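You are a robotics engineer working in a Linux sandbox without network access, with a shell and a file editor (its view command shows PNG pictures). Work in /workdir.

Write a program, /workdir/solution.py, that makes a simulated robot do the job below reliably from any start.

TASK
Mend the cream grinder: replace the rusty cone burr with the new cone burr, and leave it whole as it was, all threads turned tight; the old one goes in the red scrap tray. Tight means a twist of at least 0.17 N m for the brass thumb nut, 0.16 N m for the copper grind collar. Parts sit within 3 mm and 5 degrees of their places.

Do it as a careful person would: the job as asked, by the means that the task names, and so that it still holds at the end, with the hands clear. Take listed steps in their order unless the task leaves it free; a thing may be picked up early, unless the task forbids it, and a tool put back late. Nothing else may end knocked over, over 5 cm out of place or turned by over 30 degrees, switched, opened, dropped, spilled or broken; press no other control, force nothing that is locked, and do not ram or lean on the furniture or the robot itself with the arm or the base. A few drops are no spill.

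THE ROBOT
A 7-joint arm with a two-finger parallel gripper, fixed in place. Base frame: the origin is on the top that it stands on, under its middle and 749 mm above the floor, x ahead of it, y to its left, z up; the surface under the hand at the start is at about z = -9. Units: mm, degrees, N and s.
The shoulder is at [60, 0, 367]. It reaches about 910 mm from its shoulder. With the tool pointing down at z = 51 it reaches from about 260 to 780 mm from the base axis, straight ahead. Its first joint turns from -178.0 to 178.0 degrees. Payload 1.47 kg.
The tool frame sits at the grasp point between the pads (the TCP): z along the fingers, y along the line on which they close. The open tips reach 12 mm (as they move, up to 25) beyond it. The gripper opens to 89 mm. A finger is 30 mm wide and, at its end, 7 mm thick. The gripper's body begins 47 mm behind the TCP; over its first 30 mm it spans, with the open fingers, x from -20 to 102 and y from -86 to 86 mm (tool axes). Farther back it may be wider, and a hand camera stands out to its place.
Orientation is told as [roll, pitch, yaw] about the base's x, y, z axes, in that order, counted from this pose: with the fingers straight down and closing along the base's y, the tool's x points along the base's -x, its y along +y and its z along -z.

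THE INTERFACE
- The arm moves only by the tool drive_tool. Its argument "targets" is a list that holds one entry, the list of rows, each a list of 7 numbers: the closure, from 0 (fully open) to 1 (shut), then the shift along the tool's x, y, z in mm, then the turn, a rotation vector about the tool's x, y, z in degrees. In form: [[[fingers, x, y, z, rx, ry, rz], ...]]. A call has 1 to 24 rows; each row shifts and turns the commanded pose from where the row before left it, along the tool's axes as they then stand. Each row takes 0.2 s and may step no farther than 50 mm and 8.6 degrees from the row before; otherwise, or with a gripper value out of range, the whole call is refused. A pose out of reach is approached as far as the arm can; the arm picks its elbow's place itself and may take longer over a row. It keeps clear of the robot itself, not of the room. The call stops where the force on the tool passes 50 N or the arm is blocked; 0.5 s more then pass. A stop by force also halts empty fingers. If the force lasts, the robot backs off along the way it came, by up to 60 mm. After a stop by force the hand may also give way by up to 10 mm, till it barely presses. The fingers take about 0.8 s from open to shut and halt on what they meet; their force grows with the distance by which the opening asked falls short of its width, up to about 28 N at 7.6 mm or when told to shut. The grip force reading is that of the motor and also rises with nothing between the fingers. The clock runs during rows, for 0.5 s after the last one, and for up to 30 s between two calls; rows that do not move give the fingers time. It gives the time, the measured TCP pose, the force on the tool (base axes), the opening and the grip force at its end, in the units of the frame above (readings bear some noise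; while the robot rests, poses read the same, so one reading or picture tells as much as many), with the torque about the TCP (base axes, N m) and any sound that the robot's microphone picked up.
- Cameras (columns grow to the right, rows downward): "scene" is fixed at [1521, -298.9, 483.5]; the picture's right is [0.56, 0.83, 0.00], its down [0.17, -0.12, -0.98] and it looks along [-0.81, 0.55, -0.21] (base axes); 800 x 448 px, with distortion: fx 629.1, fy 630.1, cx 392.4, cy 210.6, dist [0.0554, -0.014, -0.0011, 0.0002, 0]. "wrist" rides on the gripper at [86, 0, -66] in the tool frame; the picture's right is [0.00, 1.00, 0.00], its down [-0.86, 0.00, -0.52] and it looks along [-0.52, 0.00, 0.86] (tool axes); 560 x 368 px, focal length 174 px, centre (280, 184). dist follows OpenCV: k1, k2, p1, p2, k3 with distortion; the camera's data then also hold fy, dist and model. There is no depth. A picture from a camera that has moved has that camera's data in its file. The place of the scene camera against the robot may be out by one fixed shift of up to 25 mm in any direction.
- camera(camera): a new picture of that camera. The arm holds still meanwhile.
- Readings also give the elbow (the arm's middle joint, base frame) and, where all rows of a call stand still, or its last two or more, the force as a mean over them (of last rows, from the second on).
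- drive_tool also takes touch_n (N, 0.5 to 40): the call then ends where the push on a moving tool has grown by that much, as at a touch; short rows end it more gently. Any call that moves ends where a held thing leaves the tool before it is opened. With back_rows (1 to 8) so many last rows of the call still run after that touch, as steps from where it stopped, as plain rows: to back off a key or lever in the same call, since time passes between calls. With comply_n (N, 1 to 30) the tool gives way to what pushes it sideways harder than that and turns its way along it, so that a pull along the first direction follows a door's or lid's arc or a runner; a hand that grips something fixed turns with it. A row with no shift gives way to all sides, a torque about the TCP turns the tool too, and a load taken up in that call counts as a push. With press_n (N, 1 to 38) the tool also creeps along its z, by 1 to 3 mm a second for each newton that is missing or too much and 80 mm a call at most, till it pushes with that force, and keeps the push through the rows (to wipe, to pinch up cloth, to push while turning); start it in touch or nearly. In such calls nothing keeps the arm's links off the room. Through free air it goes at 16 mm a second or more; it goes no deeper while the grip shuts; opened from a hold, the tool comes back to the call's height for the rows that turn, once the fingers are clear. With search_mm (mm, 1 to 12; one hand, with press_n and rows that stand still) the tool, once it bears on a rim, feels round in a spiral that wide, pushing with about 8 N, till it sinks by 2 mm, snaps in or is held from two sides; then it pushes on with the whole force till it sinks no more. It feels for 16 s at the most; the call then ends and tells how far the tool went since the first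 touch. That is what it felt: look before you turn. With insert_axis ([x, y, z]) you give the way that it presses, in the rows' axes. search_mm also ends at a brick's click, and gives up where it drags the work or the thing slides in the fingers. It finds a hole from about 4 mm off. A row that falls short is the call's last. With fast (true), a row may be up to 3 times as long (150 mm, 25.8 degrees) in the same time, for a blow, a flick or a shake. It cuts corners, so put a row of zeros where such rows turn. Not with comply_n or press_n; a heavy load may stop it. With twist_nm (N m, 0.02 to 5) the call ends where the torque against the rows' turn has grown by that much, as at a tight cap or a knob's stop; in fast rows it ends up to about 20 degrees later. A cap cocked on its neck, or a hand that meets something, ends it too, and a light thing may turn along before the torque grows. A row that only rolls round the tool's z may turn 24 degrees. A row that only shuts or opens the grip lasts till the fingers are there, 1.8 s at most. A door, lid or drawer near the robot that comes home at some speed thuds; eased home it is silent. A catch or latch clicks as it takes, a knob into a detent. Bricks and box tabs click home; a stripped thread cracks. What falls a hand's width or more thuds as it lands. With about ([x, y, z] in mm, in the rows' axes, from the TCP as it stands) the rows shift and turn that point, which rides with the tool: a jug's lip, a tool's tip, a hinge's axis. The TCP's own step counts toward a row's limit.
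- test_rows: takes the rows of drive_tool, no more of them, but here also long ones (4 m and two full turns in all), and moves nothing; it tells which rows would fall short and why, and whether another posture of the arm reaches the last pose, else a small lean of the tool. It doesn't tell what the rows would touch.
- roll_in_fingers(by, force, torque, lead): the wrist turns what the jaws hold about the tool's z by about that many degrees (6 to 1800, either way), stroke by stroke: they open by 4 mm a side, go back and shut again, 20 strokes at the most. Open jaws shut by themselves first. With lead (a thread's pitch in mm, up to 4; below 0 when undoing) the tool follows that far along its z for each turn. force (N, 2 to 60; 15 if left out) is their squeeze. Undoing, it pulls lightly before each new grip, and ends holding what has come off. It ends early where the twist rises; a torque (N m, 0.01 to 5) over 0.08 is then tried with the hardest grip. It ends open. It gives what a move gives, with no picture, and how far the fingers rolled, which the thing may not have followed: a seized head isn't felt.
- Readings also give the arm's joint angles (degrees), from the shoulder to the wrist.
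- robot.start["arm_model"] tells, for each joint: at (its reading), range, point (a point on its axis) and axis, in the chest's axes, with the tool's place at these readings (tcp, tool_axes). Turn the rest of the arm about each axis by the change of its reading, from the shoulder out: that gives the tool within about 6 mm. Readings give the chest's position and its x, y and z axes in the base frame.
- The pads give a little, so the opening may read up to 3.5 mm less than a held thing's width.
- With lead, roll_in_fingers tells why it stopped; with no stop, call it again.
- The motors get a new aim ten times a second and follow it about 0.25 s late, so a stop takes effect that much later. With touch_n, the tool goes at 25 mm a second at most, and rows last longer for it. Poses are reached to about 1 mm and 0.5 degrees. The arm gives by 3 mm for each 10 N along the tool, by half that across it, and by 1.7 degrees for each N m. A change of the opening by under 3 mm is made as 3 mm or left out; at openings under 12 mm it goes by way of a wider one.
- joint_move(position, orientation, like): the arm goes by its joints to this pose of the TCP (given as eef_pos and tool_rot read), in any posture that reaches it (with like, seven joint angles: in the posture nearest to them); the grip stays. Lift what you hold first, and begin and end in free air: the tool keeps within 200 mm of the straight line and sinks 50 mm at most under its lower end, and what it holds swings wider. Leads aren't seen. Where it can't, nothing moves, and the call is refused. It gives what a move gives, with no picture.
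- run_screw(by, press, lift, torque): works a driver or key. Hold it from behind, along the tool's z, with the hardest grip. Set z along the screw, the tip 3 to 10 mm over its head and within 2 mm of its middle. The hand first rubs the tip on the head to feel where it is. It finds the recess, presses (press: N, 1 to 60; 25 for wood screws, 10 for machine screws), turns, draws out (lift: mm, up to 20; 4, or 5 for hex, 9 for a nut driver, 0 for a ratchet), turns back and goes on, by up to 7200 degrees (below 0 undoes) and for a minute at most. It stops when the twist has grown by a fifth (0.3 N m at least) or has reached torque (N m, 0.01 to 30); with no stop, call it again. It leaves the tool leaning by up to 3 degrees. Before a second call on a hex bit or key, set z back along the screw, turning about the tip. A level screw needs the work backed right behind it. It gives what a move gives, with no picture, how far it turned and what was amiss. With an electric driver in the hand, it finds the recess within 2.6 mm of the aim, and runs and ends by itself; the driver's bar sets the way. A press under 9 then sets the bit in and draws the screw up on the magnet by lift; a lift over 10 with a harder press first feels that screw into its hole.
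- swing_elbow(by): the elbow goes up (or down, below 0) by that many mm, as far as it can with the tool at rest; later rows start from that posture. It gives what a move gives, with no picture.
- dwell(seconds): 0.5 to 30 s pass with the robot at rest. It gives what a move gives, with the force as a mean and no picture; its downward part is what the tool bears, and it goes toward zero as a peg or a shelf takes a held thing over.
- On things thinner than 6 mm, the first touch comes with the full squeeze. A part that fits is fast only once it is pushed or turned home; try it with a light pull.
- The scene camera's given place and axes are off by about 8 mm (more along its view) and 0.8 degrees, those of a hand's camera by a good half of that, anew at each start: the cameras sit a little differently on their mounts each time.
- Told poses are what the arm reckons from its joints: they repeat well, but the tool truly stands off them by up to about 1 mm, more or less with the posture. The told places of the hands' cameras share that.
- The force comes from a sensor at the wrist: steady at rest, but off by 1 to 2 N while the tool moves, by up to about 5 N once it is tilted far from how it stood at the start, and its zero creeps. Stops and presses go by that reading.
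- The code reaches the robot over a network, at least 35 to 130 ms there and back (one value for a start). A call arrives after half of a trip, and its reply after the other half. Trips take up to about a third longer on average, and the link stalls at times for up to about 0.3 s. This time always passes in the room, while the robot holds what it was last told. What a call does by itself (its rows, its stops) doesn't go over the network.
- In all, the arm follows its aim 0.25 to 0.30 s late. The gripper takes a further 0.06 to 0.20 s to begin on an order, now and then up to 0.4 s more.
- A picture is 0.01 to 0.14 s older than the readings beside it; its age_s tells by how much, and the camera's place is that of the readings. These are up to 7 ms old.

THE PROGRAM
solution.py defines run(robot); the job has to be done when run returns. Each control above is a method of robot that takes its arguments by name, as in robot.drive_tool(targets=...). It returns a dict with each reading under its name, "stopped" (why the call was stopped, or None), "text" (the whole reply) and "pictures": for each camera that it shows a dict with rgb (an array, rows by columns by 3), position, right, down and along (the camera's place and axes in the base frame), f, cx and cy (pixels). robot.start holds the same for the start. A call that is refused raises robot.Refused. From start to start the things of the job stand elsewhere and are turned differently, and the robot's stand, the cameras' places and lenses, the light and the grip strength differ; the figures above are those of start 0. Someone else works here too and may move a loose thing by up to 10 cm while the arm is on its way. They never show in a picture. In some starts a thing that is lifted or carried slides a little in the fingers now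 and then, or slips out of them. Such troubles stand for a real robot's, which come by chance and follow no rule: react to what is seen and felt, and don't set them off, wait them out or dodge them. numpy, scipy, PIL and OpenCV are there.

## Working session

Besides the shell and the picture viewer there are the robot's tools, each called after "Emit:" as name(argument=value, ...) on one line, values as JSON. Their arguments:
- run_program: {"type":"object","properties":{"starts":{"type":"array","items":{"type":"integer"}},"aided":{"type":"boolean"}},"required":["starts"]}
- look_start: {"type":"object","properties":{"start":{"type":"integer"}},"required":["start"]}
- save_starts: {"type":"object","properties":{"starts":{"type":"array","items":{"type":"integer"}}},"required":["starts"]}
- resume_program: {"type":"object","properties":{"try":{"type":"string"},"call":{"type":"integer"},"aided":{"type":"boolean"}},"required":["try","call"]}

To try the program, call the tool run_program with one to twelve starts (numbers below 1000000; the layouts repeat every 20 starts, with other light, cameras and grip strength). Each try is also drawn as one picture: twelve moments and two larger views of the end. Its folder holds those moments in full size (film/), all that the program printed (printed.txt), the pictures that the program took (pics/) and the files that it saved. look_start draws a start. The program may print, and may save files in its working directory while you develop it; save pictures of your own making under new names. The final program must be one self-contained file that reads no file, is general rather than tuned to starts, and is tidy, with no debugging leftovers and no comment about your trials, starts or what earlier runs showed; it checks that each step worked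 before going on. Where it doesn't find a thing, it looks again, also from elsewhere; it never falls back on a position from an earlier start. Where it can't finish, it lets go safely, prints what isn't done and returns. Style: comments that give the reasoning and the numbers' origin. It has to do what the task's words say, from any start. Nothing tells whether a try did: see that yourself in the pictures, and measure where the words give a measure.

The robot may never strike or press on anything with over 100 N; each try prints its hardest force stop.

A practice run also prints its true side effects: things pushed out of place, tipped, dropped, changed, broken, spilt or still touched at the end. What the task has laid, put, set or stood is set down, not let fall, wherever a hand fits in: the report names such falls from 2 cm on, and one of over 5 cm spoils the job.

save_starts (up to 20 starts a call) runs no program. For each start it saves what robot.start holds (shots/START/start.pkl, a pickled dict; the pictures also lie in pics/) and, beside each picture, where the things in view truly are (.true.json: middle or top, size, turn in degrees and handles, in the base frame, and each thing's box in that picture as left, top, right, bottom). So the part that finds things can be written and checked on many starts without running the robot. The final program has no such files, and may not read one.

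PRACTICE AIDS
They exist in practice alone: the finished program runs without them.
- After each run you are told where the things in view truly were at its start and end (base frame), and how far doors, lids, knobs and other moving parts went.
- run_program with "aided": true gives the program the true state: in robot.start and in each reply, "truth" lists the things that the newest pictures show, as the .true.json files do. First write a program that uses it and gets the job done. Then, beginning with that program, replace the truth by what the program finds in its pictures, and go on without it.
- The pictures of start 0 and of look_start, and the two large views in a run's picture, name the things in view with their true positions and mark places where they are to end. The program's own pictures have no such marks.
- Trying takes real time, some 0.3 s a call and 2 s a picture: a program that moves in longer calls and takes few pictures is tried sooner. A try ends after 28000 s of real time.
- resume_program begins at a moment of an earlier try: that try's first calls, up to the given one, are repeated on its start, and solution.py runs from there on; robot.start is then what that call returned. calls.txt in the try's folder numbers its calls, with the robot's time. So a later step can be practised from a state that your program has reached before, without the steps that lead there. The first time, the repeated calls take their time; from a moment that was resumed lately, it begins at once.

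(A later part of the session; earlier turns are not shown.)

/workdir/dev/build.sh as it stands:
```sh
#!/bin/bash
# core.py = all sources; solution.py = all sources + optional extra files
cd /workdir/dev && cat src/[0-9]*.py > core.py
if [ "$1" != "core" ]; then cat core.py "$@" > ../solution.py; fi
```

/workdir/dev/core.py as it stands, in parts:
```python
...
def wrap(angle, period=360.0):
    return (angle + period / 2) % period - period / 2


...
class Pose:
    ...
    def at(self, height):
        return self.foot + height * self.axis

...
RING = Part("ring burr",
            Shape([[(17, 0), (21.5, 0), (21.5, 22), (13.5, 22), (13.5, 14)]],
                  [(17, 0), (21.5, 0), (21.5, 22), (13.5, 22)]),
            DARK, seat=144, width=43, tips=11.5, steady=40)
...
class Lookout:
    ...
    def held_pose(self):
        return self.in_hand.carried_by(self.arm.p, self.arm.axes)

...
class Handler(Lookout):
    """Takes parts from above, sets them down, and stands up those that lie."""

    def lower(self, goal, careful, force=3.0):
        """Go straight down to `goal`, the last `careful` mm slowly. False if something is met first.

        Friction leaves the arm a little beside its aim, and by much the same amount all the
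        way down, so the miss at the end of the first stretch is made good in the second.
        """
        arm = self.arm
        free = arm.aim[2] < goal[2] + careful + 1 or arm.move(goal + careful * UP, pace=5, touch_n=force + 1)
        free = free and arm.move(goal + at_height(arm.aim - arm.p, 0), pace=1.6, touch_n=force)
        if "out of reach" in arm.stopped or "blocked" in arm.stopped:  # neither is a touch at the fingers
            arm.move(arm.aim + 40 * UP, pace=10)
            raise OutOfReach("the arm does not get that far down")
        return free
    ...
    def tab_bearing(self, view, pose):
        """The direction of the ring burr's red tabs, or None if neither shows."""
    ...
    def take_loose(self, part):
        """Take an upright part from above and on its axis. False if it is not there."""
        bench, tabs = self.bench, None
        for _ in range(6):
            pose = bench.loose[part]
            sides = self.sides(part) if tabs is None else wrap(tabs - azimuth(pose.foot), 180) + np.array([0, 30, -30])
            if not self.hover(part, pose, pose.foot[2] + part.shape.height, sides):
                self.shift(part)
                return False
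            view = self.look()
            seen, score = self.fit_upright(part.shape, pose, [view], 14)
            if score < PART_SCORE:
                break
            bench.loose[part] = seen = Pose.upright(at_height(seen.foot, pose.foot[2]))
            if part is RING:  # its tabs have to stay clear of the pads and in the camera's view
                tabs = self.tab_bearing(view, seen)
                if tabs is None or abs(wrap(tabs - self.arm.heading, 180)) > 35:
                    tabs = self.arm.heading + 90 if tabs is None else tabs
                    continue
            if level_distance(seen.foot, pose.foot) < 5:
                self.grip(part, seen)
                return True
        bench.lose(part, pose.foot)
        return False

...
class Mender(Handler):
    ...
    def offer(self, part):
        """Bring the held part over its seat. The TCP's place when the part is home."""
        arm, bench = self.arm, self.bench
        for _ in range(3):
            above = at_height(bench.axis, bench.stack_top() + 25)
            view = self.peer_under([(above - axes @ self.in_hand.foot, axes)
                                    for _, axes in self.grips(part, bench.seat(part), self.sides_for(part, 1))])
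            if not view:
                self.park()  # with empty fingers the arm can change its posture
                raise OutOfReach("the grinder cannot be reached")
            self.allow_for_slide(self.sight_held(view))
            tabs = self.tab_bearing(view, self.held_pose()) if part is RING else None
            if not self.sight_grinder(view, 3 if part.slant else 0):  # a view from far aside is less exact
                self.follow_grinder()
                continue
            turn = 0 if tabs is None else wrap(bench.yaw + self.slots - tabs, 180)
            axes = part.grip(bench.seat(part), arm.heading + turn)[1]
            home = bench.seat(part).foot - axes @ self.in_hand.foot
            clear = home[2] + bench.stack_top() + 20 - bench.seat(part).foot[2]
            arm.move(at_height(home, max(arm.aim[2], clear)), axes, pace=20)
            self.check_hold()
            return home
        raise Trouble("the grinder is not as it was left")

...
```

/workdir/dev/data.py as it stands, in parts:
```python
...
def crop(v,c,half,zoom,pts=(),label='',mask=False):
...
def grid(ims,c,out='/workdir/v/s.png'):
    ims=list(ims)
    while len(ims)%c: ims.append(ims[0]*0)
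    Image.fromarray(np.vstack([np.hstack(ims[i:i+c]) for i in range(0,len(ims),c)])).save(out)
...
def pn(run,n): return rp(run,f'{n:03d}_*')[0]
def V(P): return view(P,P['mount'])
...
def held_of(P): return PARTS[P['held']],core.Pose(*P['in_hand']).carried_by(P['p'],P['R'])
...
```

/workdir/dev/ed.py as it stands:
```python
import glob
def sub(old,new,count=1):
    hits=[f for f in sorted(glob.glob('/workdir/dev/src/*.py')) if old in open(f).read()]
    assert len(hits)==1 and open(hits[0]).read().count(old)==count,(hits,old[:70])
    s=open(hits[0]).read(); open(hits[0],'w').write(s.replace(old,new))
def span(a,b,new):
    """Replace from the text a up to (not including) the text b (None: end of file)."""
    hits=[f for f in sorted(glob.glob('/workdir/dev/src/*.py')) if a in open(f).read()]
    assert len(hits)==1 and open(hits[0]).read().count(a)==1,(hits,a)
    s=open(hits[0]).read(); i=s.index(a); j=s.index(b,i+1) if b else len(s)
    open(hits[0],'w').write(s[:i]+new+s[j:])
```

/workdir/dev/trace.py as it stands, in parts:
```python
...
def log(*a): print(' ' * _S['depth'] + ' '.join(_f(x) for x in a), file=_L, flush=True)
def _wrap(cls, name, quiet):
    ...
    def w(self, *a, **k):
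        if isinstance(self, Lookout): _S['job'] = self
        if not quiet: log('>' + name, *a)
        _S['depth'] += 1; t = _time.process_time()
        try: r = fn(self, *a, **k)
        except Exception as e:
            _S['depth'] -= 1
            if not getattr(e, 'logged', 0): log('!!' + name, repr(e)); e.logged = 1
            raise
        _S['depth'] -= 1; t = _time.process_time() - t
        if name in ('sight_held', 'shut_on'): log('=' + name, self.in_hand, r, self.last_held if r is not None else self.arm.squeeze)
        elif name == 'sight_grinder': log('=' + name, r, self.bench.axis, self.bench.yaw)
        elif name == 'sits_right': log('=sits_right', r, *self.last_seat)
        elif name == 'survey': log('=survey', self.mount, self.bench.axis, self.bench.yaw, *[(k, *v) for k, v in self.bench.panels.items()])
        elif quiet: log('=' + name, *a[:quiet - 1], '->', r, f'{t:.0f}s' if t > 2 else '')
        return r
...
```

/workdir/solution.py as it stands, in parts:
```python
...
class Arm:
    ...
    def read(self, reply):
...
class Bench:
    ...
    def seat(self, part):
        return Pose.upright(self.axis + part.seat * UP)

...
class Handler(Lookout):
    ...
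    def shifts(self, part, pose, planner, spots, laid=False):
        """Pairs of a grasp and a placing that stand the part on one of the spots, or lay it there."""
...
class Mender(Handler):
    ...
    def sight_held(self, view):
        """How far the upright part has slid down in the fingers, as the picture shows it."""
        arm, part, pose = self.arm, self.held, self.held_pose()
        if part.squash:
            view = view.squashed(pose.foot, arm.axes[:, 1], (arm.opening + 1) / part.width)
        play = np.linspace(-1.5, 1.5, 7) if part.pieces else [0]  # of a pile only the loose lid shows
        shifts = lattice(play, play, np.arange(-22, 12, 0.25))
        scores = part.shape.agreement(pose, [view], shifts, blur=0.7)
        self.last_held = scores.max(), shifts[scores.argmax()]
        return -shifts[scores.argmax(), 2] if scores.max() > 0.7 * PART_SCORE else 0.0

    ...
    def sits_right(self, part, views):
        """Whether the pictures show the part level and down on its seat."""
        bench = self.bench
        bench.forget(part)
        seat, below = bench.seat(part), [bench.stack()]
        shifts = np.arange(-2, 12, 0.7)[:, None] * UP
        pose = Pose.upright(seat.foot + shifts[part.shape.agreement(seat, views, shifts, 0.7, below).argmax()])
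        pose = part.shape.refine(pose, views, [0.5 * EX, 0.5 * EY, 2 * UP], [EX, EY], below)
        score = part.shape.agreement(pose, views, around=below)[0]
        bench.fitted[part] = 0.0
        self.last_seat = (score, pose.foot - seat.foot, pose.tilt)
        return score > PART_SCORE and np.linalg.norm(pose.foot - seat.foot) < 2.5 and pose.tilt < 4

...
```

Emit:
run_program(starts=[53,60,61,63,65,67,69,70,71,72,74,75], aided=true)

```text
start 53: the program ran to its end; ended at 856 s after 413 calls; force stops 0; side effects: none; picture: runs/045_start53/film.png
truly, at the start (base frame, mm): cream grinder middle [487.0, -168.0, 81.0], turned -143.0 degrees; new cone burr middle [311.0, -298.0, 17.0], turned 145.0 degrees; dosing hopper middle [498.0, -183.0, 181.0], turned -143.0 degrees; bellows middle [498.0, -183.0, 216.0], turned -143.0 degrees; bellows lid middle [498.0, -183.0, 245.0], turned -143.0 degrees; copper grind collar middle [498.0, -183.0, 150.0], turned -143.0 degrees; red scrap tray top [681.0, -8.0, -6.0], turned -130.0 degrees
truly, at the end (base frame, mm): cream grinder middle [487.0, -168.0, 81.0], turned -143.0 degrees; dosing hopper middle [498.0, -183.0, 181.0], turned -143.0 degrees; bellows middle [498.0, -183.0, 216.0], turned -143.0 degrees; bellows lid middle [498.0, -183.0, 245.0], turned -143.0 degrees; copper grind collar middle [498.0, -183.0, 150.0], turned -94.0 degrees; rusty cone burr middle [682.0, -5.0, 9.0], turned -120.0 degrees; red scrap tray top [681.0, -8.0, -6.0], turned -130.0 degrees
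Trying again: the copper grind collar slipped out of the fingers.
The grinder is mended.

start 60: the program ran to its end; ended at 800 s after 407 calls; force stops 0; side effects: none; picture: runs/045_start60/film.png
truly, at the start (base frame, mm): cream grinder middle [425.0, 297.0, 87.0], turned 13.0 degrees; new cone burr middle [512.0, 444.0, 8.0], turned -77.0 degrees; dosing hopper middle [421.0, 316.0, 187.0], turned 13.0 degrees; bellows middle [421.0, 316.0, 222.0], turned 13.0 degrees; bellows lid middle [421.0, 316.0, 251.0], turned 13.0 degrees; copper grind collar middle [421.0, 316.0, 156.0], turned 13.0 degrees; red scrap tray top [134.0, 395.0, 0.0], turned 29.0 degrees
truly, at the end (base frame, mm): cream grinder middle [425.0, 297.0, 87.0], turned 13.0 degrees; dosing hopper middle [421.0, 316.0, 187.0], turned 13.0 degrees; bellows middle [422.0, 317.0, 222.0], turned 12.0 degrees; bellows lid middle [423.0, 317.0, 251.0], turned 12.0 degrees; copper grind collar middle [421.0, 315.0, 156.0], turned 59.0 degrees; rusty cone burr middle [131.0, 397.0, 15.0], turned 57.0 degrees; red scrap tray top [134.0, 395.0, 0.0], turned 29.0 degrees; spare part card middle [604.0, 428.0, 8.0], turned 7.0 degrees
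The grinder is mended.

start 61: the program ran to its end; ended at 872 s after 441 calls; force stops 0; side effects: none; picture: runs/045_start61/film.png
truly, at the start (base frame, mm): cream grinder middle [428.0, 367.0, 88.0], turned 14.0 degrees; new cone burr middle [686.0, 389.0, 9.0], turned -103.0 degrees; dosing hopper middle [423.0, 386.0, 188.0], turned 14.0 degrees; bellows middle [423.0, 386.0, 223.0], turned 14.0 degrees; bellows lid middle [423.0, 386.0, 252.0], turned 14.0 degrees; copper grind collar middle [423.0, 386.0, 157.0], turned 14.0 degrees; red scrap tray top [189.0, 397.0, 1.0], turned 32.0 degrees
truly, at the end (base frame, mm): cream grinder middle [428.0, 367.0, 88.0], turned 14.0 degrees; dosing hopper middle [424.0, 386.0, 188.0], turned 14.0 degrees; bellows middle [424.0, 386.0, 223.0], turned 14.0 degrees; bellows lid middle [424.0, 386.0, 252.0], turned 14.0 degrees; copper grind collar middle [423.0, 386.0, 157.0], turned 60.0 degrees; rusty cone burr middle [191.0, 399.0, 16.0], turned 40.0 degrees; red scrap tray top [189.0, 397.0, 1.0], turned 32.0 degrees; spare part card middle [604.0, 425.0, 9.0], turned -22.0 degrees
The grinder is mended.

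start 63: the program ran to its end; ended at 739 s after 366 calls; force stops 0; side effects: none; picture: runs/045_start63/film.png
truly, at the start (base frame, mm): cream grinder middle [392.0, 447.0, 82.0], turned 22.0 degrees; new cone burr middle [562.0, 369.0, 18.0], turned 63.0 degrees; dosing hopper middle [385.0, 464.0, 182.0], turned 22.0 degrees; bellows middle [385.0, 464.0, 218.0], turned 22.0 degrees; bellows lid middle [385.0, 464.0, 246.0], turned 22.0 degrees; copper grind collar middle [385.0, 464.0, 152.0], turned 22.0 degrees; red scrap tray top [158.0, 438.0, -5.0], turned 13.0 degrees; red scrap tray middle [158.0, 438.0, 4.0], turned 13.0 degrees
truly, at the end (base frame, mm): cream grinder middle [392.0, 446.0, 82.0], turned 22.0 degrees; dosing hopper middle [385.0, 465.0, 182.0], turned 22.0 degrees; bellows middle [385.0, 465.0, 218.0], turned 22.0 degrees; bellows lid middle [385.0, 465.0, 246.0], turned 22.0 degrees; copper grind collar middle [385.0, 464.0, 152.0], turned 67.0 degrees; rusty cone burr middle [160.0, 440.0, 10.0], turned 46.0 degrees; red scrap tray top [158.0, 438.0, -5.0], turned 13.0 degrees; red t-shirt middle [344.0, 668.0, 13.0], its own corners (two of the hem, then the upper outer ends) [[369.0, 619.0, -6.0], [337.0, 672.0, -7.0], [404.0, 703.0, -8.0], [230.0, 620.0, -7.0]], the middle of its top edge [307.0, 712.0, -7.0], 22% lying open
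The grinder is mended.

start 65: the program ran to its end; ended at 861 s after 415 calls; force stops 0; side effects: none; picture: runs/045_start65/film.png
truly, at the start (base frame, mm): cream grinder middle [438.0, 169.0, 84.0], turned -103.0 degrees; new cone burr middle [305.0, 20.0, 20.0], turned 178.0 degrees; dosing hopper middle [456.0, 165.0, 184.0], turned -103.0 degrees; bellows middle [456.0, 165.0, 219.0], turned -103.0 degrees; bellows lid middle [456.0, 165.0, 248.0], turned -103.0 degrees; copper grind collar middle [456.0, 165.0, 153.0], turned -103.0 degrees; red scrap tray top [706.0, 56.0, -3.0], turned 154.0 degrees; grinder leaflet middle [240.0, -258.0, 125.0], turned -174.0 degrees; red t-shirt middle [556.0, -252.0, 15.0], its own corners (two of the hem, then the upper outer ends) [[527.0, -206.0, -4.0], [563.0, -256.0, -6.0], [499.0, -293.0, -6.0], [665.0, -194.0, -6.0]], the middle of its top edge [597.0, -293.0, -5.0], 22% lying open
truly, at the end (base frame, mm): cream grinder middle [438.0, 169.0, 84.0], turned -103.0 degrees; dosing hopper middle [457.0, 165.0, 184.0], turned -103.0 degrees; bellows middle [457.0, 165.0, 219.0], turned -103.0 degrees; bellows lid middle [457.0, 165.0, 248.0], turned -103.0 degrees; copper grind collar middle [456.0, 165.0, 153.0], turned -58.0 degrees; rusty cone burr middle [707.0, 53.0, 12.0], turned -120.0 degrees; red scrap tray top [706.0, 56.0, -3.0], turned 154.0 degrees
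truly, parts that move: brown cake box lid turns from 90 (shut) to 0 (open) degrees: 0 at the start, 0 to 0 on the way, 0 at the end; brown cake box back wall turns from 90 (shut) to 0 (open) degrees: -0 at the start, -0 to -0 on the way, -0 at the end; brown cake box right side turns from 90 (shut) to 0 (open) degrees: 0 at the start, 0 to 0 on the way, 0 at the end; brown cake box right back ear turns from 90 (shut) to 0 (open) degrees: 0 at the start, 0 to 0 on the way, 0 at the end; brown cake box front wall turns from 90 (shut) to 0 (open) degrees: -0 at the start, -0 to -0 on the way, -0 at the end; brown cake box wall top turns from 90 (shut) to 0 (open) degrees: -0 at the start, -0 to -0 on the way, -0 at the end; brown cake box right front ear turns from 90 (shut) to 0 (open) degrees: -0 at the start, -0 to -0 on the way, -0 at the end; brown cake box inner wall turns from 90 (shut) to 0 (open) degrees: 0 at the start, 0 to 0 on the way, 0 at the end
The grinder is mended.

start 67: the program ran to its end; ended at 769 s after 383 calls; force stops 0; side effects: none; picture: runs/045_start67/film.png
truly, at the start (base frame, mm): cream grinder middle [561.0, 200.0, 85.0], turned -42.0 degrees; new cone burr middle [802.0, 180.0, 21.0], turned -147.0 degrees; dosing hopper middle [574.0, 214.0, 184.0], turned -42.0 degrees; bellows middle [574.0, 214.0, 220.0], turned -42.0 degrees; bellows lid middle [574.0, 214.0, 248.0], turned -42.0 degrees; copper grind collar middle [574.0, 214.0, 154.0], turned -42.0 degrees; red scrap tray top [340.0, 355.0, -2.0], turned 1.0 degrees
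truly, at the end (base frame, mm): cream grinder middle [561.0, 200.0, 85.0], turned -42.0 degrees; dosing hopper middle [574.0, 214.0, 184.0], turned -43.0 degrees; bellows middle [574.0, 214.0, 220.0], turned -43.0 degrees; bellows lid middle [574.0, 214.0, 248.0], turned -43.0 degrees; copper grind collar middle [574.0, 214.0, 154.0], turned 5.0 degrees; rusty cone burr middle [340.0, 354.0, 13.0], turned -15.0 degrees; red scrap tray top [340.0, 355.0, -2.0], turned 1.0 degrees; spare part card middle [767.0, 219.0, 6.0], turned -12.0 degrees
The grinder is mended.

start 69: the program ran to its end; ended at 925 s after 465 calls; force stops 0; side effects: none; picture: runs/045_start69/film.png
truly, at the start (base frame, mm): cream grinder middle [513.0, 208.0, 91.0], turned -25.0 degrees; new cone burr middle [736.0, 237.0, 27.0], turned 73.0 degrees; dosing hopper middle [521.0, 225.0, 191.0], turned -25.0 degrees; bellows middle [521.0, 225.0, 226.0], turned -25.0 degrees; bellows lid middle [521.0, 225.0, 255.0], turned -25.0 degrees; copper grind collar middle [521.0, 225.0, 160.0], turned -25.0 degrees; red scrap tray top [328.0, 311.0, 4.0], turned -2.0 degrees
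truly, at the end (base frame, mm): cream grinder middle [513.0, 208.0, 91.0], turned -25.0 degrees; dosing hopper middle [521.0, 225.0, 191.0], turned -25.0 degrees; bellows middle [521.0, 225.0, 226.0], turned -25.0 degrees; bellows lid middle [521.0, 225.0, 255.0], turned -25.0 degrees; copper grind collar middle [521.0, 225.0, 160.0], turned 26.0 degrees; rusty cone burr middle [330.0, 313.0, 19.0], turned -3.0 degrees; red scrap tray top [328.0, 311.0, 4.0], turned -2.0 degrees; red scrap tray middle [328.0, 311.0, 13.0], turned -2.0 degrees
Trying again: the ring burr does not go into its place.
The grinder is mended.

start 70: the program ran to its end; ended at 758 s after 383 calls; force stops 0; side effects: none; picture: runs/045_start70/film.png
truly, at the start (base frame, mm): cream grinder middle [465.0, 227.0, 85.0], turned -38.0 degrees; new cone burr middle [741.0, 162.0, 6.0], turned 13.0 degrees; dosing hopper middle [477.0, 242.0, 185.0], turned -38.0 degrees; bellows middle [477.0, 242.0, 220.0], turned -38.0 degrees; bellows lid middle [477.0, 242.0, 249.0], turned -38.0 degrees; copper grind collar middle [477.0, 242.0, 154.0], turned -38.0 degrees; red scrap tray top [278.0, 260.0, -2.0], turned -23.0 degrees
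truly, at the end (base frame, mm): cream grinder middle [465.0, 227.0, 85.0], turned -38.0 degrees; dosing hopper middle [477.0, 243.0, 185.0], turned -38.0 degrees; bellows middle [477.0, 243.0, 220.0], turned -38.0 degrees; bellows lid middle [477.0, 243.0, 249.0], turned -38.0 degrees; copper grind collar middle [477.0, 242.0, 154.0], turned 8.0 degrees; rusty cone burr middle [278.0, 261.0, 13.0], turned -18.0 degrees; red scrap tray top [278.0, 260.0, -2.0], turned -23.0 degrees; red scrap tray middle [278.0, 260.0, 6.0], turned -23.0 degrees
The grinder is mended.

start 71: the program ran to its end; ended at 819 s after 412 calls; force stops 0; side effects: none; picture: runs/045_start71/film.png
truly, at the start (base frame, mm): cream grinder middle [379.0, 299.0, 87.0], turned -3.0 degrees; new cone burr middle [693.0, 353.0, 8.0], turned -13.0 degrees; dosing hopper middle [380.0, 318.0, 187.0], turned -3.0 degrees; bellows middle [380.0, 318.0, 222.0], turned -3.0 degrees; bellows lid middle [380.0, 318.0, 251.0], turned -3.0 degrees; copper grind collar middle [380.0, 318.0, 156.0], turned -3.0 degrees; red scrap tray top [153.0, 356.0, 0.0], turned -35.0 degrees
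truly, at the end (base frame, mm): cream grinder middle [379.0, 298.0, 87.0], turned -3.0 degrees; dosing hopper middle [380.0, 317.0, 187.0], turned -2.0 degrees; bellows middle [380.0, 317.0, 222.0], turned -2.0 degrees; bellows lid middle [380.0, 317.0, 251.0], turned -2.0 degrees; copper grind collar middle [380.0, 317.0, 156.0], turned 45.0 degrees; rusty cone burr middle [151.0, 356.0, 15.0], turned 27.0 degrees; red scrap tray top [153.0, 356.0, 0.0], turned -35.0 degrees
The grinder is mended.

start 72: the program ran to its end; ended at 878 s after 442 calls; force stops 0; side effects: none; picture: runs/045_start72/film.png
truly, at the start (base frame, mm): cream grinder middle [430.0, 261.0, 88.0], turned -10.0 degrees; new cone burr middle [611.0, 287.0, 9.0], turned -76.0 degrees; dosing hopper middle [433.0, 279.0, 187.0], turned -10.0 degrees; bellows middle [433.0, 279.0, 223.0], turned -10.0 degrees; bellows lid middle [433.0, 279.0, 251.0], turned -10.0 degrees; copper grind collar middle [433.0, 279.0, 157.0], turned -10.0 degrees; red scrap tray top [247.0, 402.0, 1.0], turned -1.0 degrees; red scrap tray middle [247.0, 402.0, 9.0], turned -1.0 degrees
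truly, at the end (base frame, mm): cream grinder middle [430.0, 261.0, 88.0], turned -10.0 degrees; dosing hopper middle [433.0, 280.0, 187.0], turned -8.0 degrees; bellows middle [433.0, 280.0, 223.0], turned -8.0 degrees; bellows lid middle [433.0, 279.0, 251.0], turned -8.0 degrees; copper grind collar middle [433.0, 279.0, 157.0], turned 34.0 degrees; rusty cone burr middle [247.0, 404.0, 16.0], turned 18.0 degrees; red scrap tray top [247.0, 402.0, 1.0], turned -1.0 degrees
Trying again: the new cone burr slipped out of the fingers.
Trying again: the new cone burr slipped out of the fingers.
The grinder is mended.

start 74: the program ran to its end; ended at 792 s after 405 calls; force stops 0; side effects: none; picture: runs/045_start74/film.png
truly, at the start (base frame, mm): cream grinder middle [446.0, -235.0, 91.0], turned -148.0 degrees; new cone burr middle [159.0, -406.0, 12.0], turned -49.0 degrees; dosing hopper middle [456.0, -251.0, 191.0], turned -148.0 degrees; bellows middle [456.0, -251.0, 226.0], turned -148.0 degrees; bellows lid middle [456.0, -251.0, 255.0], turned -148.0 degrees; copper grind collar middle [456.0, -251.0, 160.0], turned -148.0 degrees
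truly, at the end (base frame, mm): cream grinder middle [446.0, -235.0, 91.0], turned -148.0 degrees; dosing hopper middle [456.0, -252.0, 191.0], turned -148.0 degrees; bellows middle [456.0, -252.0, 226.0], turned -148.0 degrees; bellows lid middle [456.0, -252.0, 255.0], turned -148.0 degrees; copper grind collar middle [456.0, -251.0, 160.0], turned -104.0 degrees; rusty cone burr middle [662.0, -337.0, 19.0], turned -142.0 degrees; red scrap tray middle [663.0, -339.0, 13.0], turned -169.0 degrees
The grinder is mended.

start 75: the program ran to its end; ended at 805 s after 403 calls; force stops 0; side effects: none; picture: runs/045_start75/film.png
truly, at the start (base frame, mm): cream grinder middle [491.0, -229.0, 84.0], turned -38.0 degrees; new cone burr middle [734.0, -258.0, 20.0], turned -71.0 degrees; dosing hopper middle [503.0, -214.0, 184.0], turned -38.0 degrees; bellows middle [503.0, -214.0, 219.0], turned -38.0 degrees; bellows lid middle [503.0, -214.0, 248.0], turned -38.0 degrees; copper grind collar middle [503.0, -214.0, 153.0], turned -38.0 degrees; red scrap tray top [362.0, 113.0, -3.0], turned -82.0 degrees
truly, at the end (base frame, mm): cream grinder middle [491.0, -229.0, 84.0], turned -38.0 degrees; dosing hopper middle [503.0, -214.0, 184.0], turned -37.0 degrees; bellows middle [504.0, -215.0, 219.0], turned -37.0 degrees; bellows lid middle [504.0, -215.0, 248.0], turned -37.0 degrees; copper grind collar middle [503.0, -214.0, 153.0], turned 10.0 degrees; rusty cone burr middle [366.0, 112.0, 12.0], turned 7.0 degrees; red scrap tray top [362.0, 113.0, -3.0], turned -82.0 degrees; spare part card middle [714.0, -232.0, 5.0], turned -52.0 degrees
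The grinder is mended.
```

```bash
cd /workdir; for d in runs/045_*; do echo $d $(grep -c '>coax' $d/log.txt) $(grep '>coax' $d/log.txt | tr -d ' ' | tr '\n' ' '); done; n=$(grep -n '>insert ring' runs/045_start69/log.txt | head -1 | cut -d: -f1); sed -n "$((n-18)),$((n+90))p" runs/045_start69/log.txt | cut -c1-230
```

```text
runs/045_start53 1 >coaxring0
runs/045_start60 1 >coaxpile0
runs/045_start61 0
runs/045_start63 0
runs/045_start65 0
runs/045_start67 0
runs/045_start69 6 >coaxnew0 >coaxring0 >coaxring1 >coaxring2 >coaxring3 >coaxring0
runs/045_start70 0
runs/045_start71 1 >coaxcollar0
runs/045_start72 1 >coaxpile0
runs/045_start74 2 >coaxnew0 >coaxpile0
runs/045_start75 2 >coaxnut0 >coaxring0
 =sight_grinder True [520.9 224.9 0.1] 335.17
 =sits_right True 0.54 [0.1 0.1 -0.2] 0.25
>fit ring
 >make_handy ring
  >find ring
 >make_handy ring
  >find ring
 >take_loose ring
  #304 t603 8r d[-172.4 -36.5 171.7] rz-13 | [349.1 183.8 53.7] H(32.8 l0.0,-0.0) F [0.1 1.1 0.5] T0.00 o66.3    
  #305 pic 41 take_loose
  =fit_upright -> (P([349.2 185.0 0.1] t0.0@0), 0.65) 
  =tab_bearing -> 32.66 
  >grip ring P([349.2 185.0 0.1] t0.0@0)
   #306 t605 3r d[0.3 -0.4 13.1] rz0 touch_n=6 | [349.1 184.5 40.4] H(32.8 l0.0,-0.0) F [0.1 1.0 0.3] T-0.02 o66.3    
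   #307 t606 4r d[0.4 -0.4 5.0] rz0 touch_n=5 | [349.6 185.6 35.0] H(32.8 l0.0,-0.0) F [0.0 0.9 0.4] T-0.01 o66.3    
    #308 t608 4r d[0.0 0.0 0.0] rz0 | [349.7 185.6 35.1] H(32.8 l0.1,-0.1) F [0.0 1.0 0.6] T0.00 o43.1    
   =shut_on P([-0.6 0.0 34.9] t180.0@0) None 27.60
 #309 t610 3r d[-0.0 -0.0 -25.0] rz0 | [349.1 185.3 60.1] H(32.8 l0.0,-0.0) F [0.1 1.0 -0.9] T-0.01 o43.1  true[348.0, 185.0, 36.0] tilt0  
 >insert ring
  >offer ring
   #311 t615 22r d[130.5 -44.6 -184.5] rz58 | [479.3 244.5 244.3] H(-25.0 l0.1,-0.0) F [0.2 0.8 -0.8] T-0.02 o43.1  true[478.0, 245.0, 220.0] tilt0  
   #312 pic 42 offer
   =sight_held P([-0.6 0.0 34.9] t180.0@0) 0.25 (0.48, [0.0 0.0 -0.2])
   =tab_bearing -> 30.06 
    =fit_upright -> (P([520.3 225.0 142.1] t0.0@0), 0.47) 
   =sight_grinder True [520.5 224.9 0.1] 335.17
   #313 t618 7r d[40.7 -17.2 0.0] rz55 | [520.9 224.8 244.6] H(-80.3 l0.1,0.0) F [0.0 0.6 -0.5] T-0.01 o43.1  true[521.0, 226.0, 220.0] tilt0  
  #314 t619 4r d[0.0 -0.0 19.8] rz0 touch_n=4.00 | [521.3 224.4 224.3] H(-80.3 l0.1,0.0) F [0.3 1.0 -0.6] T-0.01 o43.1  true[521.0, 225.0, 199.0] tilt0  
  #315 t625 24r d[-0.0 0.5 37.6] rz0 touch_n=3.00 | [521.6 224.4 187.9] H(-80.3 l0.1,0.0) F [0.2 0.9 0.8] T-0.01 o43.1 row 24: touch true[521.0, 226.0, 163.0] tilt0  
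  #316 pic 43 insert
  =sight_held P([-0.6 0.0 34.9] t180.0@0) 0.00 (0.21, [0.0 0.0 0.0])
  >coax ring 0
   #317 t630 20r d[0.0 0.0 0.0] rz0 press_n=4 | [520.9 224.6 187.9] H(-80.2 l0.1,0.1) F [0.0 0.9 3.4] T0.02 o43.1  true[521.0, 226.0, 163.0] tilt0  
   #318 t631 24r d[0.2 0.6 37.2] rz0 touch_n=3.00 | [520.9 224.6 187.9] H(-80.3 l0.1,0.1) F [0.6 1.5 1.2] T0.00 o43.1 row 3: touch true[521.0, 226.0, 163.0] tilt0  
  #319 pic 44 insert
  =sight_held P([-0.6 0.0 34.9] t180.0@0) 0.00 (0.20, [0.0 0.0 -1.0])
  >coax ring 1
   #320 t632 4r d[0.0 0.0 0.0] rz0 press_n=6 insert_axis=(0.00, -0.00, 1.00) | [521.1 224.7 187.9] H(-80.2 l0.1,0.1) F [-0.8 0.2 3.8] T0.02 o43.1  true[521.0, 226.0, 163.0] tilt0  
   #321 t633 1r d[0.5 0.8 -1.5] rz0 | [520.5 224.3 187.9] H(-80.2 l0.1,0.0) F [0.3 1.2 2.8] T-0.01 o43.1  true[520.0, 225.0, 163.0] tilt0  
   #322 t634 24r d[0.4 1.0 37.2] rz0 touch_n=3.00 | [520.4 224.2 187.9] H(-80.2 l0.1,0.1) F [0.2 0.9 1.2] T-0.01 o43.1 row 3: touch true[520.0, 225.0, 163.0] tilt0  
  #323 pic 45 insert
  =sight_held P([-0.6 0.0 34.9] t180.0@0) 0.00 (0.19, [0.0 0.0 -0.8])
  >coax ring 2
   #324 t639 20r d[0.0 0.0 0.0] rz0 press_n=4 | [520.5 224.1 188.1] H(-80.3 l0.2,-0.1) F [-0.5 0.7 3.3] T-0.03 o43.1  true[520.0, 225.0, 163.0] tilt0  
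   #325 t640 24r d[0.3 1.0 37.2] rz0 touch_n=3.00 | [520.4 224.0 188.0] H(-80.2 l0.1,-0.1) F [0.3 1.1 1.9] T0.00 o43.1 row 3: touch true[520.0, 225.0, 163.0] tilt0  
  #326 pic 46 insert
  =sight_held P([-0.6 0.0 34.9] t180.0@0) 1.00 (0.23, [0.0 0.0 -1.0])
  >coax ring 3
   #327 t650 4r d[0.0 0.0 0.0] rz0 press_n=7 search_mm=3 insert_axis=(0.00, -0.00, 1.00) | [520.8 226.4 186.1] H(-80.7 l-0.6,0.1) F [0.2 0.8 6.3] T-0.01 o42.8 row 4: it sank and bears again, or is held from two sides the tool went
   #328 t652 24r d[-0.4 -0.1 37.2] rz0 touch_n=3.00 | [520.8 226.4 186.1] H(-80.7 l-0.6,0.1) F [0.3 1.0 1.0] T-0.02 o42.8 row 3: touch true[521.0, 227.0, 162.0] tilt4  
  #329 pic 47 insert
  =sight_held P([-0.6 0.0 34.9] t180.0@0) 0.00 (0.20, [0.0 0.0 -2.5])
  #330 t654 6r d[0.6 0.2 -59.0] rz0 | [521.0 226.5 245.5] H(-80.7 l-0.5,0.1) F [0.5 0.9 -0.7] T-0.01 o42.8  true[521.0, 228.0, 221.0] tilt4  
  >park
   #332 t660 24r d[-136.3 138.3 170.1] rz-113 | [309.9 160.0 74.5] H(32.4 l-0.1,0.1) F [0.2 0.9 -0.6] T0.00 o42.8  true[309.0, 159.0, 50.0] tilt5  
   #333 t660 1r d[0.0 0.0 0.0] rz0 | [310.1 160.1 75.0] H(32.4 l-0.1,0.1) F [0.2 1.0 -0.5] T0.00 o42.8  true[309.0, 159.0, 51.0] tilt4  
   #334 pic 48 park
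   >set_down [349.1 185.4 35.0] H(32.7 l0.0,-0.0)
    #336 t662 5r d[46.5 -0.1 12.0] rz-0 | [349.3 185.5 62.9] H(32.9 l0.0,-0.0) F [0.2 0.8 -0.8] T-0.02 o42.8  true[348.0, 185.0, 38.0] tilt4  
    #337 t664 5r d[-0.1 -0.0 23.0] rz0 touch_n=4.00 | [349.5 185.8 39.9] H(32.9 l0.0,-0.0) F [-0.1 1.0 -0.5] T-0.01 o42.8  true[348.0, 185.0, 15.0] tilt4  
    #338 t665 16r d[-0.5 0.1 25.0] rz0 touch_n=3.00 | [349.4 185.7 37.4] H(32.9 l0.0,-0.0) F [0.2 0.9 -0.5] T-0.01 o42.8 row 4: touch true[348.0, 185.0, 13.0] tilt3  
    #339 t667 4r d[0.0 0.0 0.0] rz0 | [349.5 185.7 37.4] H(32.9 l0.0,-0.0) F [0.2 0.9 0.5] T-0.01 o77.2    
    #340 t668 3r d[0.0 0.0 -35.0] rz0 | [349.3 185.4 71.7] H(32.9 l0.0,-0.0) F [0.3 1.0 0.6] T-0.01 o77.2    
 !!insert Trouble('the ring burr does not go into its place')
>fit ring
 >make_handy ring
  >find ring
   #342 t672 16r d[-6.1 10.7 -112.9] rz-115 | [362.1 176.7 184.9] H(147.7 l0.3,-0.2) F [0.3 1.0 0.6] T-0.01 o88.7    
   #343 pic 49 find
   #345 t677 16r d[1.7 -21.1 -0.1] rz115 | [336.6 177.1 184.2] H(32.4 l-0.0,-0.1) F [0.4 1.0 1.0] T-0.01 o88.7    
   #346 pic 50 find
   #348 t681 16r d[1.2 -21.0 -0.3] rz115 | [346.5 200.6 184.4] H(-82.2 l0.0,-0.1) F [0.2 0.8 0.6] T-0.01 o88.7    
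   #349 pic 51 find
   =resting_places ring -> ((0.67, P([348.6 185.4 0.2] t0.1@144)), (0.66, P([348.6 185.4 0.2] t0.1@47)), (0.38, P([348.6 185.4 22.2] t179.7@-131)), (0.33, P([351.9 186.6 21.4] t168.2@-159)) ..44) 23s
   >examine ring [348.6 185.4 11.2]
    #351 t705 4r d[0.1 0.2 97.2] rz-0 | [347.0 200.7 87.0] H(-82.2 l0.0,-0.0) F [0.0 0.7 0.6] T-0.01 o88.7    
    #352 pic 52 examine
    #354 t710 18r d[1.4 21.1 -0.2] rz-115 | [335.8 177.7 87.2] H(32.6 l0.2,-0.1) F [0.0 0.8 0.9] T-0.01 o88.7    q[-27, 16, 51, 155, -43, 18, 31]
    #355 pic 53 examine
    #357 t714 16r d[1.2 21.0 -0.2] rz-115 | [361.8 177.4 87.3] H(147.7 l0.0,-0.0) F [0.2 0.8 0.7] T-0.01 o88.7    q[-44, 33, 65, 147, -64, 34, -71]
    #358 pic 54 examine
    =resting_places ring -> ((0.68, P([348.4 185.2 -0.3] t0.2@71)), (0.68, P([348.4 185.2 -0.3] t0.3@70)), (0.37, P([348.5 185.2 21.8] t179.2@129)), (0.22, P([351.4 181.9 22.1] t175.4@62)) ..12) 
 >make_handy ring
  >find ring
 >take_loose ring
  >right_elbow [348.4 185.2 53.1] H(32.7 l0.0,-0.0)
   #359 t719 8r d[-7.1 51.8 -307.5] rz5 | [395.9 216.1 394.8] H(143.0 l-0.1,-0.0) F [0.0 0.9 0.6] T-0.03 o88.7    q[-72, 35, 122, 119, -30, 82, -83]
   #360 t723 1r d[0.0 0.0 0.0] rz0 | [396.7 216.2 395.2] H(32.6 l0.1,-0.0) F [0.2 0.7 0.8] T-0.02 o88.7    
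  #362 t725 9r d[-57.4 0.1 341.9] rz-0 | [347.9 185.1 53.5] H(32.6 l0.0,-0.0) F [0.2 0.8 0.8] T-0.01 o66.7    
  #363 pic 55 take_loose
  =fit_upright -> (P([348.6 184.9 -0.3] t0.0@0), 0.67) 
  =tab_bearing -> 26.67 
  >grip ring P([348.6 184.9 -0.3] t0.0@0)
   #364 t727 3r d[0.1 0.4 13.2] rz0 touch_n=6 | [348.2 185.1 40.5] H(32.6 l0.0,-0.0) F [0.1 0.9 1.0] T0.00 o66.7    
   #365 t728 4r d[0.2 0.4 5.0] rz0 touch_n=5 | [348.5 184.5 35.1] H(32.6 l0.0,-0.0) F [0.2 0.7 0.6] T-0.01 o66.7    
    #366 t730 4r d[0.0 0.0 0.0] rz0 | [348.5 184.5 35.1] H(32.6 l0.0,-0.0) F [0.1 0.8 0.8] T-0.01 o42.8    
   =shut_on P([0.3 -0.0 35.4] t180.0@0) None 27.70
 #367 t731 3r d[-0.0 -0.0 -25.4] rz0 | [347.9 184.2 60.4] H(32.6 l0.0,-0.0) F [0.2 1.1 -0.9] T-0.01 o42.8  true[348.0, 184.0, 36.0] tilt0  
 >insert ring
  >offer ring
   #369 t737 22r d[130.0 -46.0 -185.0] rz58 | [478.7 244.6 245.2] H(-25.2 l0.1,-0.0) F [0.2 0.7 -0.8] T-0.01 o42.8  true[479.0, 245.0, 221.0] tilt0  
   #370 pic 56 offer
   =sight_held P([0.3 -0.0 35.4] t180.0@0) -0.25 (0.49, [0.0 0.0 0.2])
   =tab_bearing -> 325.63 
    =fit_upright -> (P([520.5 224.9 142.1] t0.0@0), 0.50) 
   =sight_grinder True [520.5 224.9 0.1] 335.17
   #371 t738 3r d[46.2 2.5 -0.0] rz-9 | [520.4 225.2 245.5] H(-15.9 l0.0,0.1) F [0.2 1.0 -0.7] T-0.01 o42.8  true[521.0, 225.0, 221.0] tilt0  
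  #372 t740 4r d[-0.0 0.0 19.9] rz0 touch_n=4.00 | [520.0 224.6 225.1] H(-15.9 l0.0,0.1) F [-0.1 0.9 -0.8] T-0.01 o42.8  true[520.0, 225.0, 201.0] tilt0  
  #373 t745 24r d[0.1 -0.3 37.6] rz0 touch_n=3.00 | [520.6 224.7 186.8] H(-15.9 l0.0,0.1) F [-0.1 0.8 -0.4] T0.00 o42.8  true[521.0, 225.0, 163.0] tilt0  
```

```bash
cd /workdir/dev; cat data.py; ls ../runs/045_start69/p04[12]*
```

```text
import glob,pickle,types,numpy as np,cv2
from PIL import Image
import core
def rundir(i):
    return sorted(glob.glob(f'/workdir/runs/0[01][019]_start{i}'))[-1]
def load(f): return pickle.load(open(f,'rb'))
def pics(i,tag): return [load(f) for f in sorted(glob.glob(rundir(i)+f'/p*_{tag}.pkl'))]
def view(P,mount=np.zeros(6)):
    return core.View(P,mount,types.SimpleNamespace(p=np.array(P['p']),axes=P['R'],opening=P['opening']))
def crop(v,c,half,zoom,pts=(),label='',mask=False):
    c=np.rint(v.project(np.array(c,float))).astype(int); im=v.rgb*(0.6+0.4*v.open[...,None]) if mask else v.rgb
    im=np.pad(im.astype(np.uint8),((400,400),(400,400),(0,0))); c=np.clip(c,-200,[760,560])
    im=im[c[1]+400-half:c[1]+400+half,c[0]+400-half:c[0]+400+half]
    im=cv2.resize(im,None,fx=zoom,fy=zoom,interpolation=cv2.INTER_CUBIC)
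    for P,col in zip(pts,[(0,255,0),(255,0,255),(0,128,255),(255,255,0)]):
        for u in (v.project(P)-c+half+0.5)*zoom-0.5: cv2.circle(im,tuple(np.rint(u).astype(int).tolist()),0 if zoom<5 else 1,col,-1)
    if label: cv2.putText(im,label,(3,14),0,0.45,(0,0,0),3); cv2.putText(im,label,(3,14),0,0.45,(255,255,0),1)
    return im
def grid(ims,c,out='/workdir/v/s.png'):
    ims=list(ims)
    while len(ims)%c: ims.append(ims[0]*0)
    Image.fromarray(np.vstack([np.hstack(ims[i:i+c]) for i in range(0,len(ims),c)])).save(out)
np.set_printoptions(precision=2,suppress=True,linewidth=200)
PARTS={p.name:p for p in (core.LID,core.BELLOWS,core.HOPPER,core.COLLAR,core.RING,core.NUT,core.RUSTY,core.NEW,core.PILE)}
def rp(run,pat): return [load(f) for f in sorted(glob.glob(sorted(glob.glob(f'/workdir/runs/*{run}'))[-1]+f'/p{pat}.pkl'))]
def pn(run,n): return rp(run,f'{n:03d}_*')[0]
def V(P): return view(P,P['mount'])
def bench_of(P):
    b=core.Bench.__new__(core.Bench); B=P['bench']; b.axis=B['axis']; b.z=b.axis[2]; b.yaw=B['yaw']; b.grey=B['grey']; b.fitted={PARTS[n]:(B['fitted'][n] if isinstance(B['fitted'],dict) else 0.) for n in B['fitted']}; b.lost={PARTS[n]:v for n,v in B.get('lost',{}).items()}
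    b.loose={PARTS[n]:core.Pose(*v) for n,v in B['loose'].items()}; b.panels=B['panels']; return b
def held_of(P): return PARTS[P['held']],core.Pose(*P['in_hand']).carried_by(P['p'],P['R'])
def job_at(run,n):
    """A Mender in the state of picture n of a run."""
    d=sorted(glob.glob(f'/workdir/runs/*{run}'))[-1]; P=pn(run,n); j=core.Mender(types.SimpleNamespace(start=load(d+'/start.pkl'))); j.mount=P['mount']
    S=rp(run,'*turn_overhead')[-3:]+rp(run,'*survey'); b=bench_of(P); j.bench=core.Bench([view(Q,j.mount) for Q in S],b.axis)
    for k in ('fitted','loose','panels','yaw','lost'): setattr(j.bench,k,getattr(b,k))
    put(j,P['p'],P['R']); j.arm.opening=P['opening']
    if P['held']: j.held=PARTS[P['held']]; j.in_hand=core.Pose(*P['in_hand'])
    return j
def put(j,p,R): a=j.arm; a.p=a.aim=p; a.axes=a.aim_axes=R; a.q=a.chain.elbow_up(p,R)
def hmap(j,half=140):
    H=j.bench.heights(); c=((j.bench.axis[:2]+1200)/4).astype(int)
    return cv2.applyColorMap(np.sqrt(np.clip(H.top-j.bench.z,0,255)*255).astype(np.uint8)[c[1]-half:c[1]+half,c[0]-half:c[0]+half],cv2.COLORMAP_JET)[::-1,:,::-1]
../runs/045_start69/p041_take_loose.pkl
../runs/045_start69/p042_offer.pkl
```

```bash
cd /workdir/dev; python3 - <<'E'
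from data import *
ims=[]
for n in (41,42,55,56):
    P=pn('045_start69',n); v=V(P)
    c=held_of(P)[1].at(10) if P['held'] else np.array([349,185,10.])
    ims.append(crop(v,c,55,4,label=str(n)))
grid(ims,4)
E
cd ..; for d in runs/04[035]_*; do grep -A7 '>offer ring' $d/log.txt | grep -o 'H([-0-9.]*\|tab_bearing.*' | head -2 | tr '\n' ' '; grep -A6 '>take_loose ring' $d/log.txt | grep -o 'H([-0-9.]*\|tab_bearing.*' | head -2 | tr '\n' ' '; echo; done
```

```text
H(12.4 tab_bearing -> 11.67  H(56.4 tab_bearing -> 55.93  
H(14.1 tab_bearing -> 13.75  H(29.0 tab_bearing -> 29.30  
H(97.6 tab_bearing -> 97.48  H(83.2 tab_bearing -> 82.86  
H(21.8 tab_bearing -> 22.08  H(79.2 tab_bearing -> 78.93  
H(56.9 H(-58.2 H(56.9 tab_bearing -> 56.26  
H(-40.7 tab_bearing -> 319.57  H(34.9 tab_bearing -> 35.34  
H(-24.9 tab_bearing -> 334.81  H(32.5 tab_bearing -> 32.78  
H(-37.0 tab_bearing -> 324.15  H(9.0 tab_bearing -> 9.16  
H(-3.1 tab_bearing -> 358.37  H(21.7 tab_bearing -> 22.41  
H(-10.6 tab_bearing -> 348.89  H(53.9 tab_bearing -> 53.91  
H(76.2 tab_bearing -> 75.17  H(9.3 tab_bearing -> 7.50  
H(43.8 tab_bearing -> 44.00  H(57.3 tab_bearing -> 57.53  
H(77.1 tab_bearing -> 76.67  H(35.2 tab_bearing -> 35.79  

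H(-37.5 tab_bearing -> 322.16  H(-4.8 tab_bearing -> 354.91  
H(84.5 tab_bearing -> 83.52  H(87.5 tab_bearing -> 85.93  
H(-101.1 tab_bearing -> 258.00  H(-14.4 tab_bearing -> 345.66  
H(-11.6 H(-43.1 H(-20.1 H(94.7 
H(97.7 tab_bearing -> 97.75  H(83.0 tab_bearing -> 83.77  
H(-36.9 tab_bearing -> 323.43  H(4.2 tab_bearing -> 4.32  
H(36.4 H(36.4 H(42.1 tab_bearing -> 41.09  
H(-45.1 tab_bearing -> 314.50  H(16.5 tab_bearing -> 15.58  
H(126.2 tab_bearing -> 119.75  H(93.3 H(-151.6 
H(83.5 tab_bearing -> 83.77  H(87.2 tab_bearing -> 87.19  
H(36.9 H(35.9 H(15.3 H(-99.6 
H(13.3 tab_bearing -> 13.50  H(56.4 tab_bearing -> 56.91  
H(14.4 H(14.4 H(30.7 tab_bearing -> 30.84  
H(23.7 H(22.2 H(30.7 tab_bearing -> 30.65  
H(77.1 tab_bearing -> 76.42  H(30.9 tab_bearing -> 30.27  
H(-41.8 tab_bearing -> 323.00  H(34.6 tab_bearing -> 38.80  
H(-25.0 tab_bearing -> 30.06  H(32.8 tab_bearing -> 32.66  
H(-36.8 tab_bearing -> 337.69  H(-6.6 tab_bearing -> 9.01  
H(-3.2 tab_bearing -> 10.07  H(6.9 tab_bearing -> 20.95  
H(-10.7 tab_bearing -> 342.66  H(53.8 tab_bearing -> 53.50  
H(30.5 tab_bearing -> 31.40  H(-40.3 tab_bearing -> 319.19  
H(-37.9 tab_bearing -> 321.42  H(-41.8 tab_bearing -> 317.81  
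```

View /workdir/v/s.png

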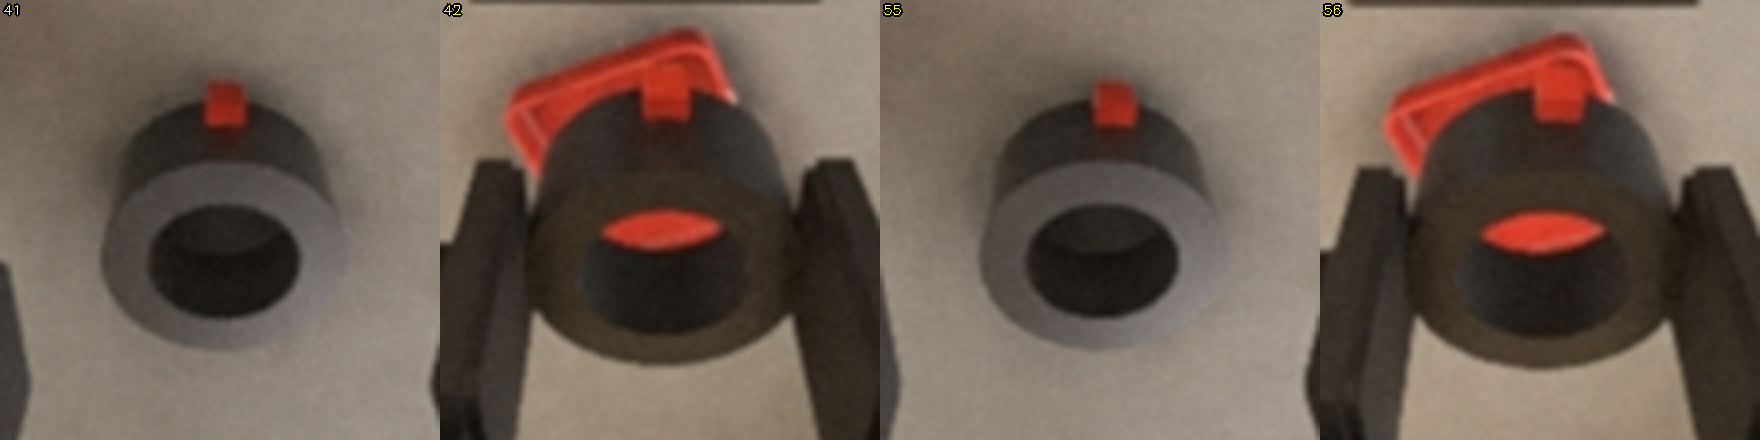

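```bash
cd /workdir/dev; python3 - <<'E'
from ed import *
sub('''    """Takes parts from above, sets them down, and stands up those that lie."""

''','''    """Takes parts from above, sets them down, and stands up those that lie."""

    def __init__(self, robot):
        super().__init__(robot)
        self.tabs = 0.0  # the direction of the ring burr's two tabs, against the heading of the hand that holds it

''')
sub('''                    tabs = self.arm.heading + 90 if tabs is None else tabs
                    continue
''','''                    tabs = self.arm.heading + 90 if tabs is None else tabs
                    continue
                self.tabs = tabs - self.arm.heading  # once it is lifted, the red tray may show behind them
''')
sub('''            tabs = self.tab_bearing(view, self.held_pose()) if part is RING else None
''','')
sub('''            turn = 0 if tabs is None else wrap(bench.yaw + self.slots - tabs, 180)
''','''            turn = wrap(bench.yaw + self.slots - arm.heading - self.tabs, 180) if part is RING else 0
''')
E
cd ..; for d in runs/04[035]_*; do grep -A12 '>take_off ring' $d/log.txt | grep -o '=sight_grinder.*\|tab_bearing.*' | head -2 | tr '\n' ' ' | awk '{d=($9-$6); d=(d%180+270)%180-90; printf "%.1f  ", d}'; done
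```

```text
-0.7  -0.5  -0.2  0.1  0.1  0.6  0.2  0.5  -1.1  -0.3  -0.5  -0.1  0.0  0.0  0.6  0.6  0.3  -0.2  0.6  -0.4  -0.0  -0.2  0.8  -0.5  0.1  -0.0  0.2  -0.1  0.5  -0.4  0.8  -0.9  -0.3  -1.1  -0.2  
```

```bash
cd /workdir/dev; python3 - <<'E'
from ed import *
sub('''        self.last_held = scores.max(), shifts[scores.argmax()]
''','')
sub('''        self.last_seat = (score, pose.foot - seat.foot, pose.tilt)
''','')
s=open('trace.py').read()
s=s.replace("self.last_held if r is not None else self.arm.squeeze","self.arm.squeeze").replace("log('=sits_right', r, *self.last_seat)","log('=sits_right', r)")
open('trace.py','w').write(s)
E
./build.sh; python3 - <<'E'
import ast,re,collections
src=open('/workdir/solution.py').read()
t=ast.parse(src)
words=collections.Counter(re.findall(r'[A-Za-z_]\w*',src))
uses=collections.Counter()
for n in ast.walk(t):
    if isinstance(n,ast.Name) and isinstance(n.ctx,ast.Load): uses[n.id]+=1
    if isinstance(n,ast.Attribute) and isinstance(n.ctx,ast.Load): uses[n.attr]+=1
for n in ast.walk(t):
    if isinstance(n,(ast.FunctionDef,ast.ClassDef)) and not uses[n.name] and n.name!='__init__': print('unused def',n.name)
    if isinstance(n,ast.Name) and isinstance(n.ctx,ast.Store) and not uses[n.id] and n.id!='_': print('unused name',n.id,n.lineno)
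    if isinstance(n,ast.Attribute) and isinstance(n.ctx,ast.Store) and not uses[n.attr]: print('unused attr',n.attr,n.lineno)
    if isinstance(n,(ast.Import,ast.ImportFrom)):
        for a in n.names:
            if not uses[a.asname or a.name]: print('unused import',a.name)
    if isinstance(n,ast.FunctionDef):
        loads={m.id for m in ast.walk(n) if isinstance(m,ast.Name) and isinstance(m.ctx,ast.Load)}
        for m in ast.walk(n):
            if isinstance(m,ast.Name) and isinstance(m.ctx,ast.Store) and m.id not in loads and m.id!='_': print('unused local',n.name,m.id)
        for a in n.args.args:
            if a.arg not in loads and a.arg not in('self','cls'): print('unused arg',n.name,a.arg)
print([i for i,l in enumerate(src.split('\n'),1) if len(l)>120], len(src.split('\n')))
for i,l in enumerate(src.split('\n'),1):
    if '#' in l and re.search(r'start|trial|run|seen|seldom|score',l.split('#',1)[1]): print(i,l.strip())
E
```

```text
unused def run
[] 2057
295 return self.drive([np.zeros(6)] * 4)  # the extra rows allow for a gripper that starts late
429 # Low things may have been moved since they were seen, so long ways pass over them all.
630 # Profiles run up their outer side, and only that has a silhouette.
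643 # Points crowd where an edge runs toward the eye, so they are thinned out there.
884 # Colour, panel, first step of the search, and the least score that counts as found.
1164 # thing scores 0.45 to 0.9, chance edges seldom as much as 0.3.
1235 tries = 4  # the arm halts by itself short of its own mast, which is not foreseen here
```

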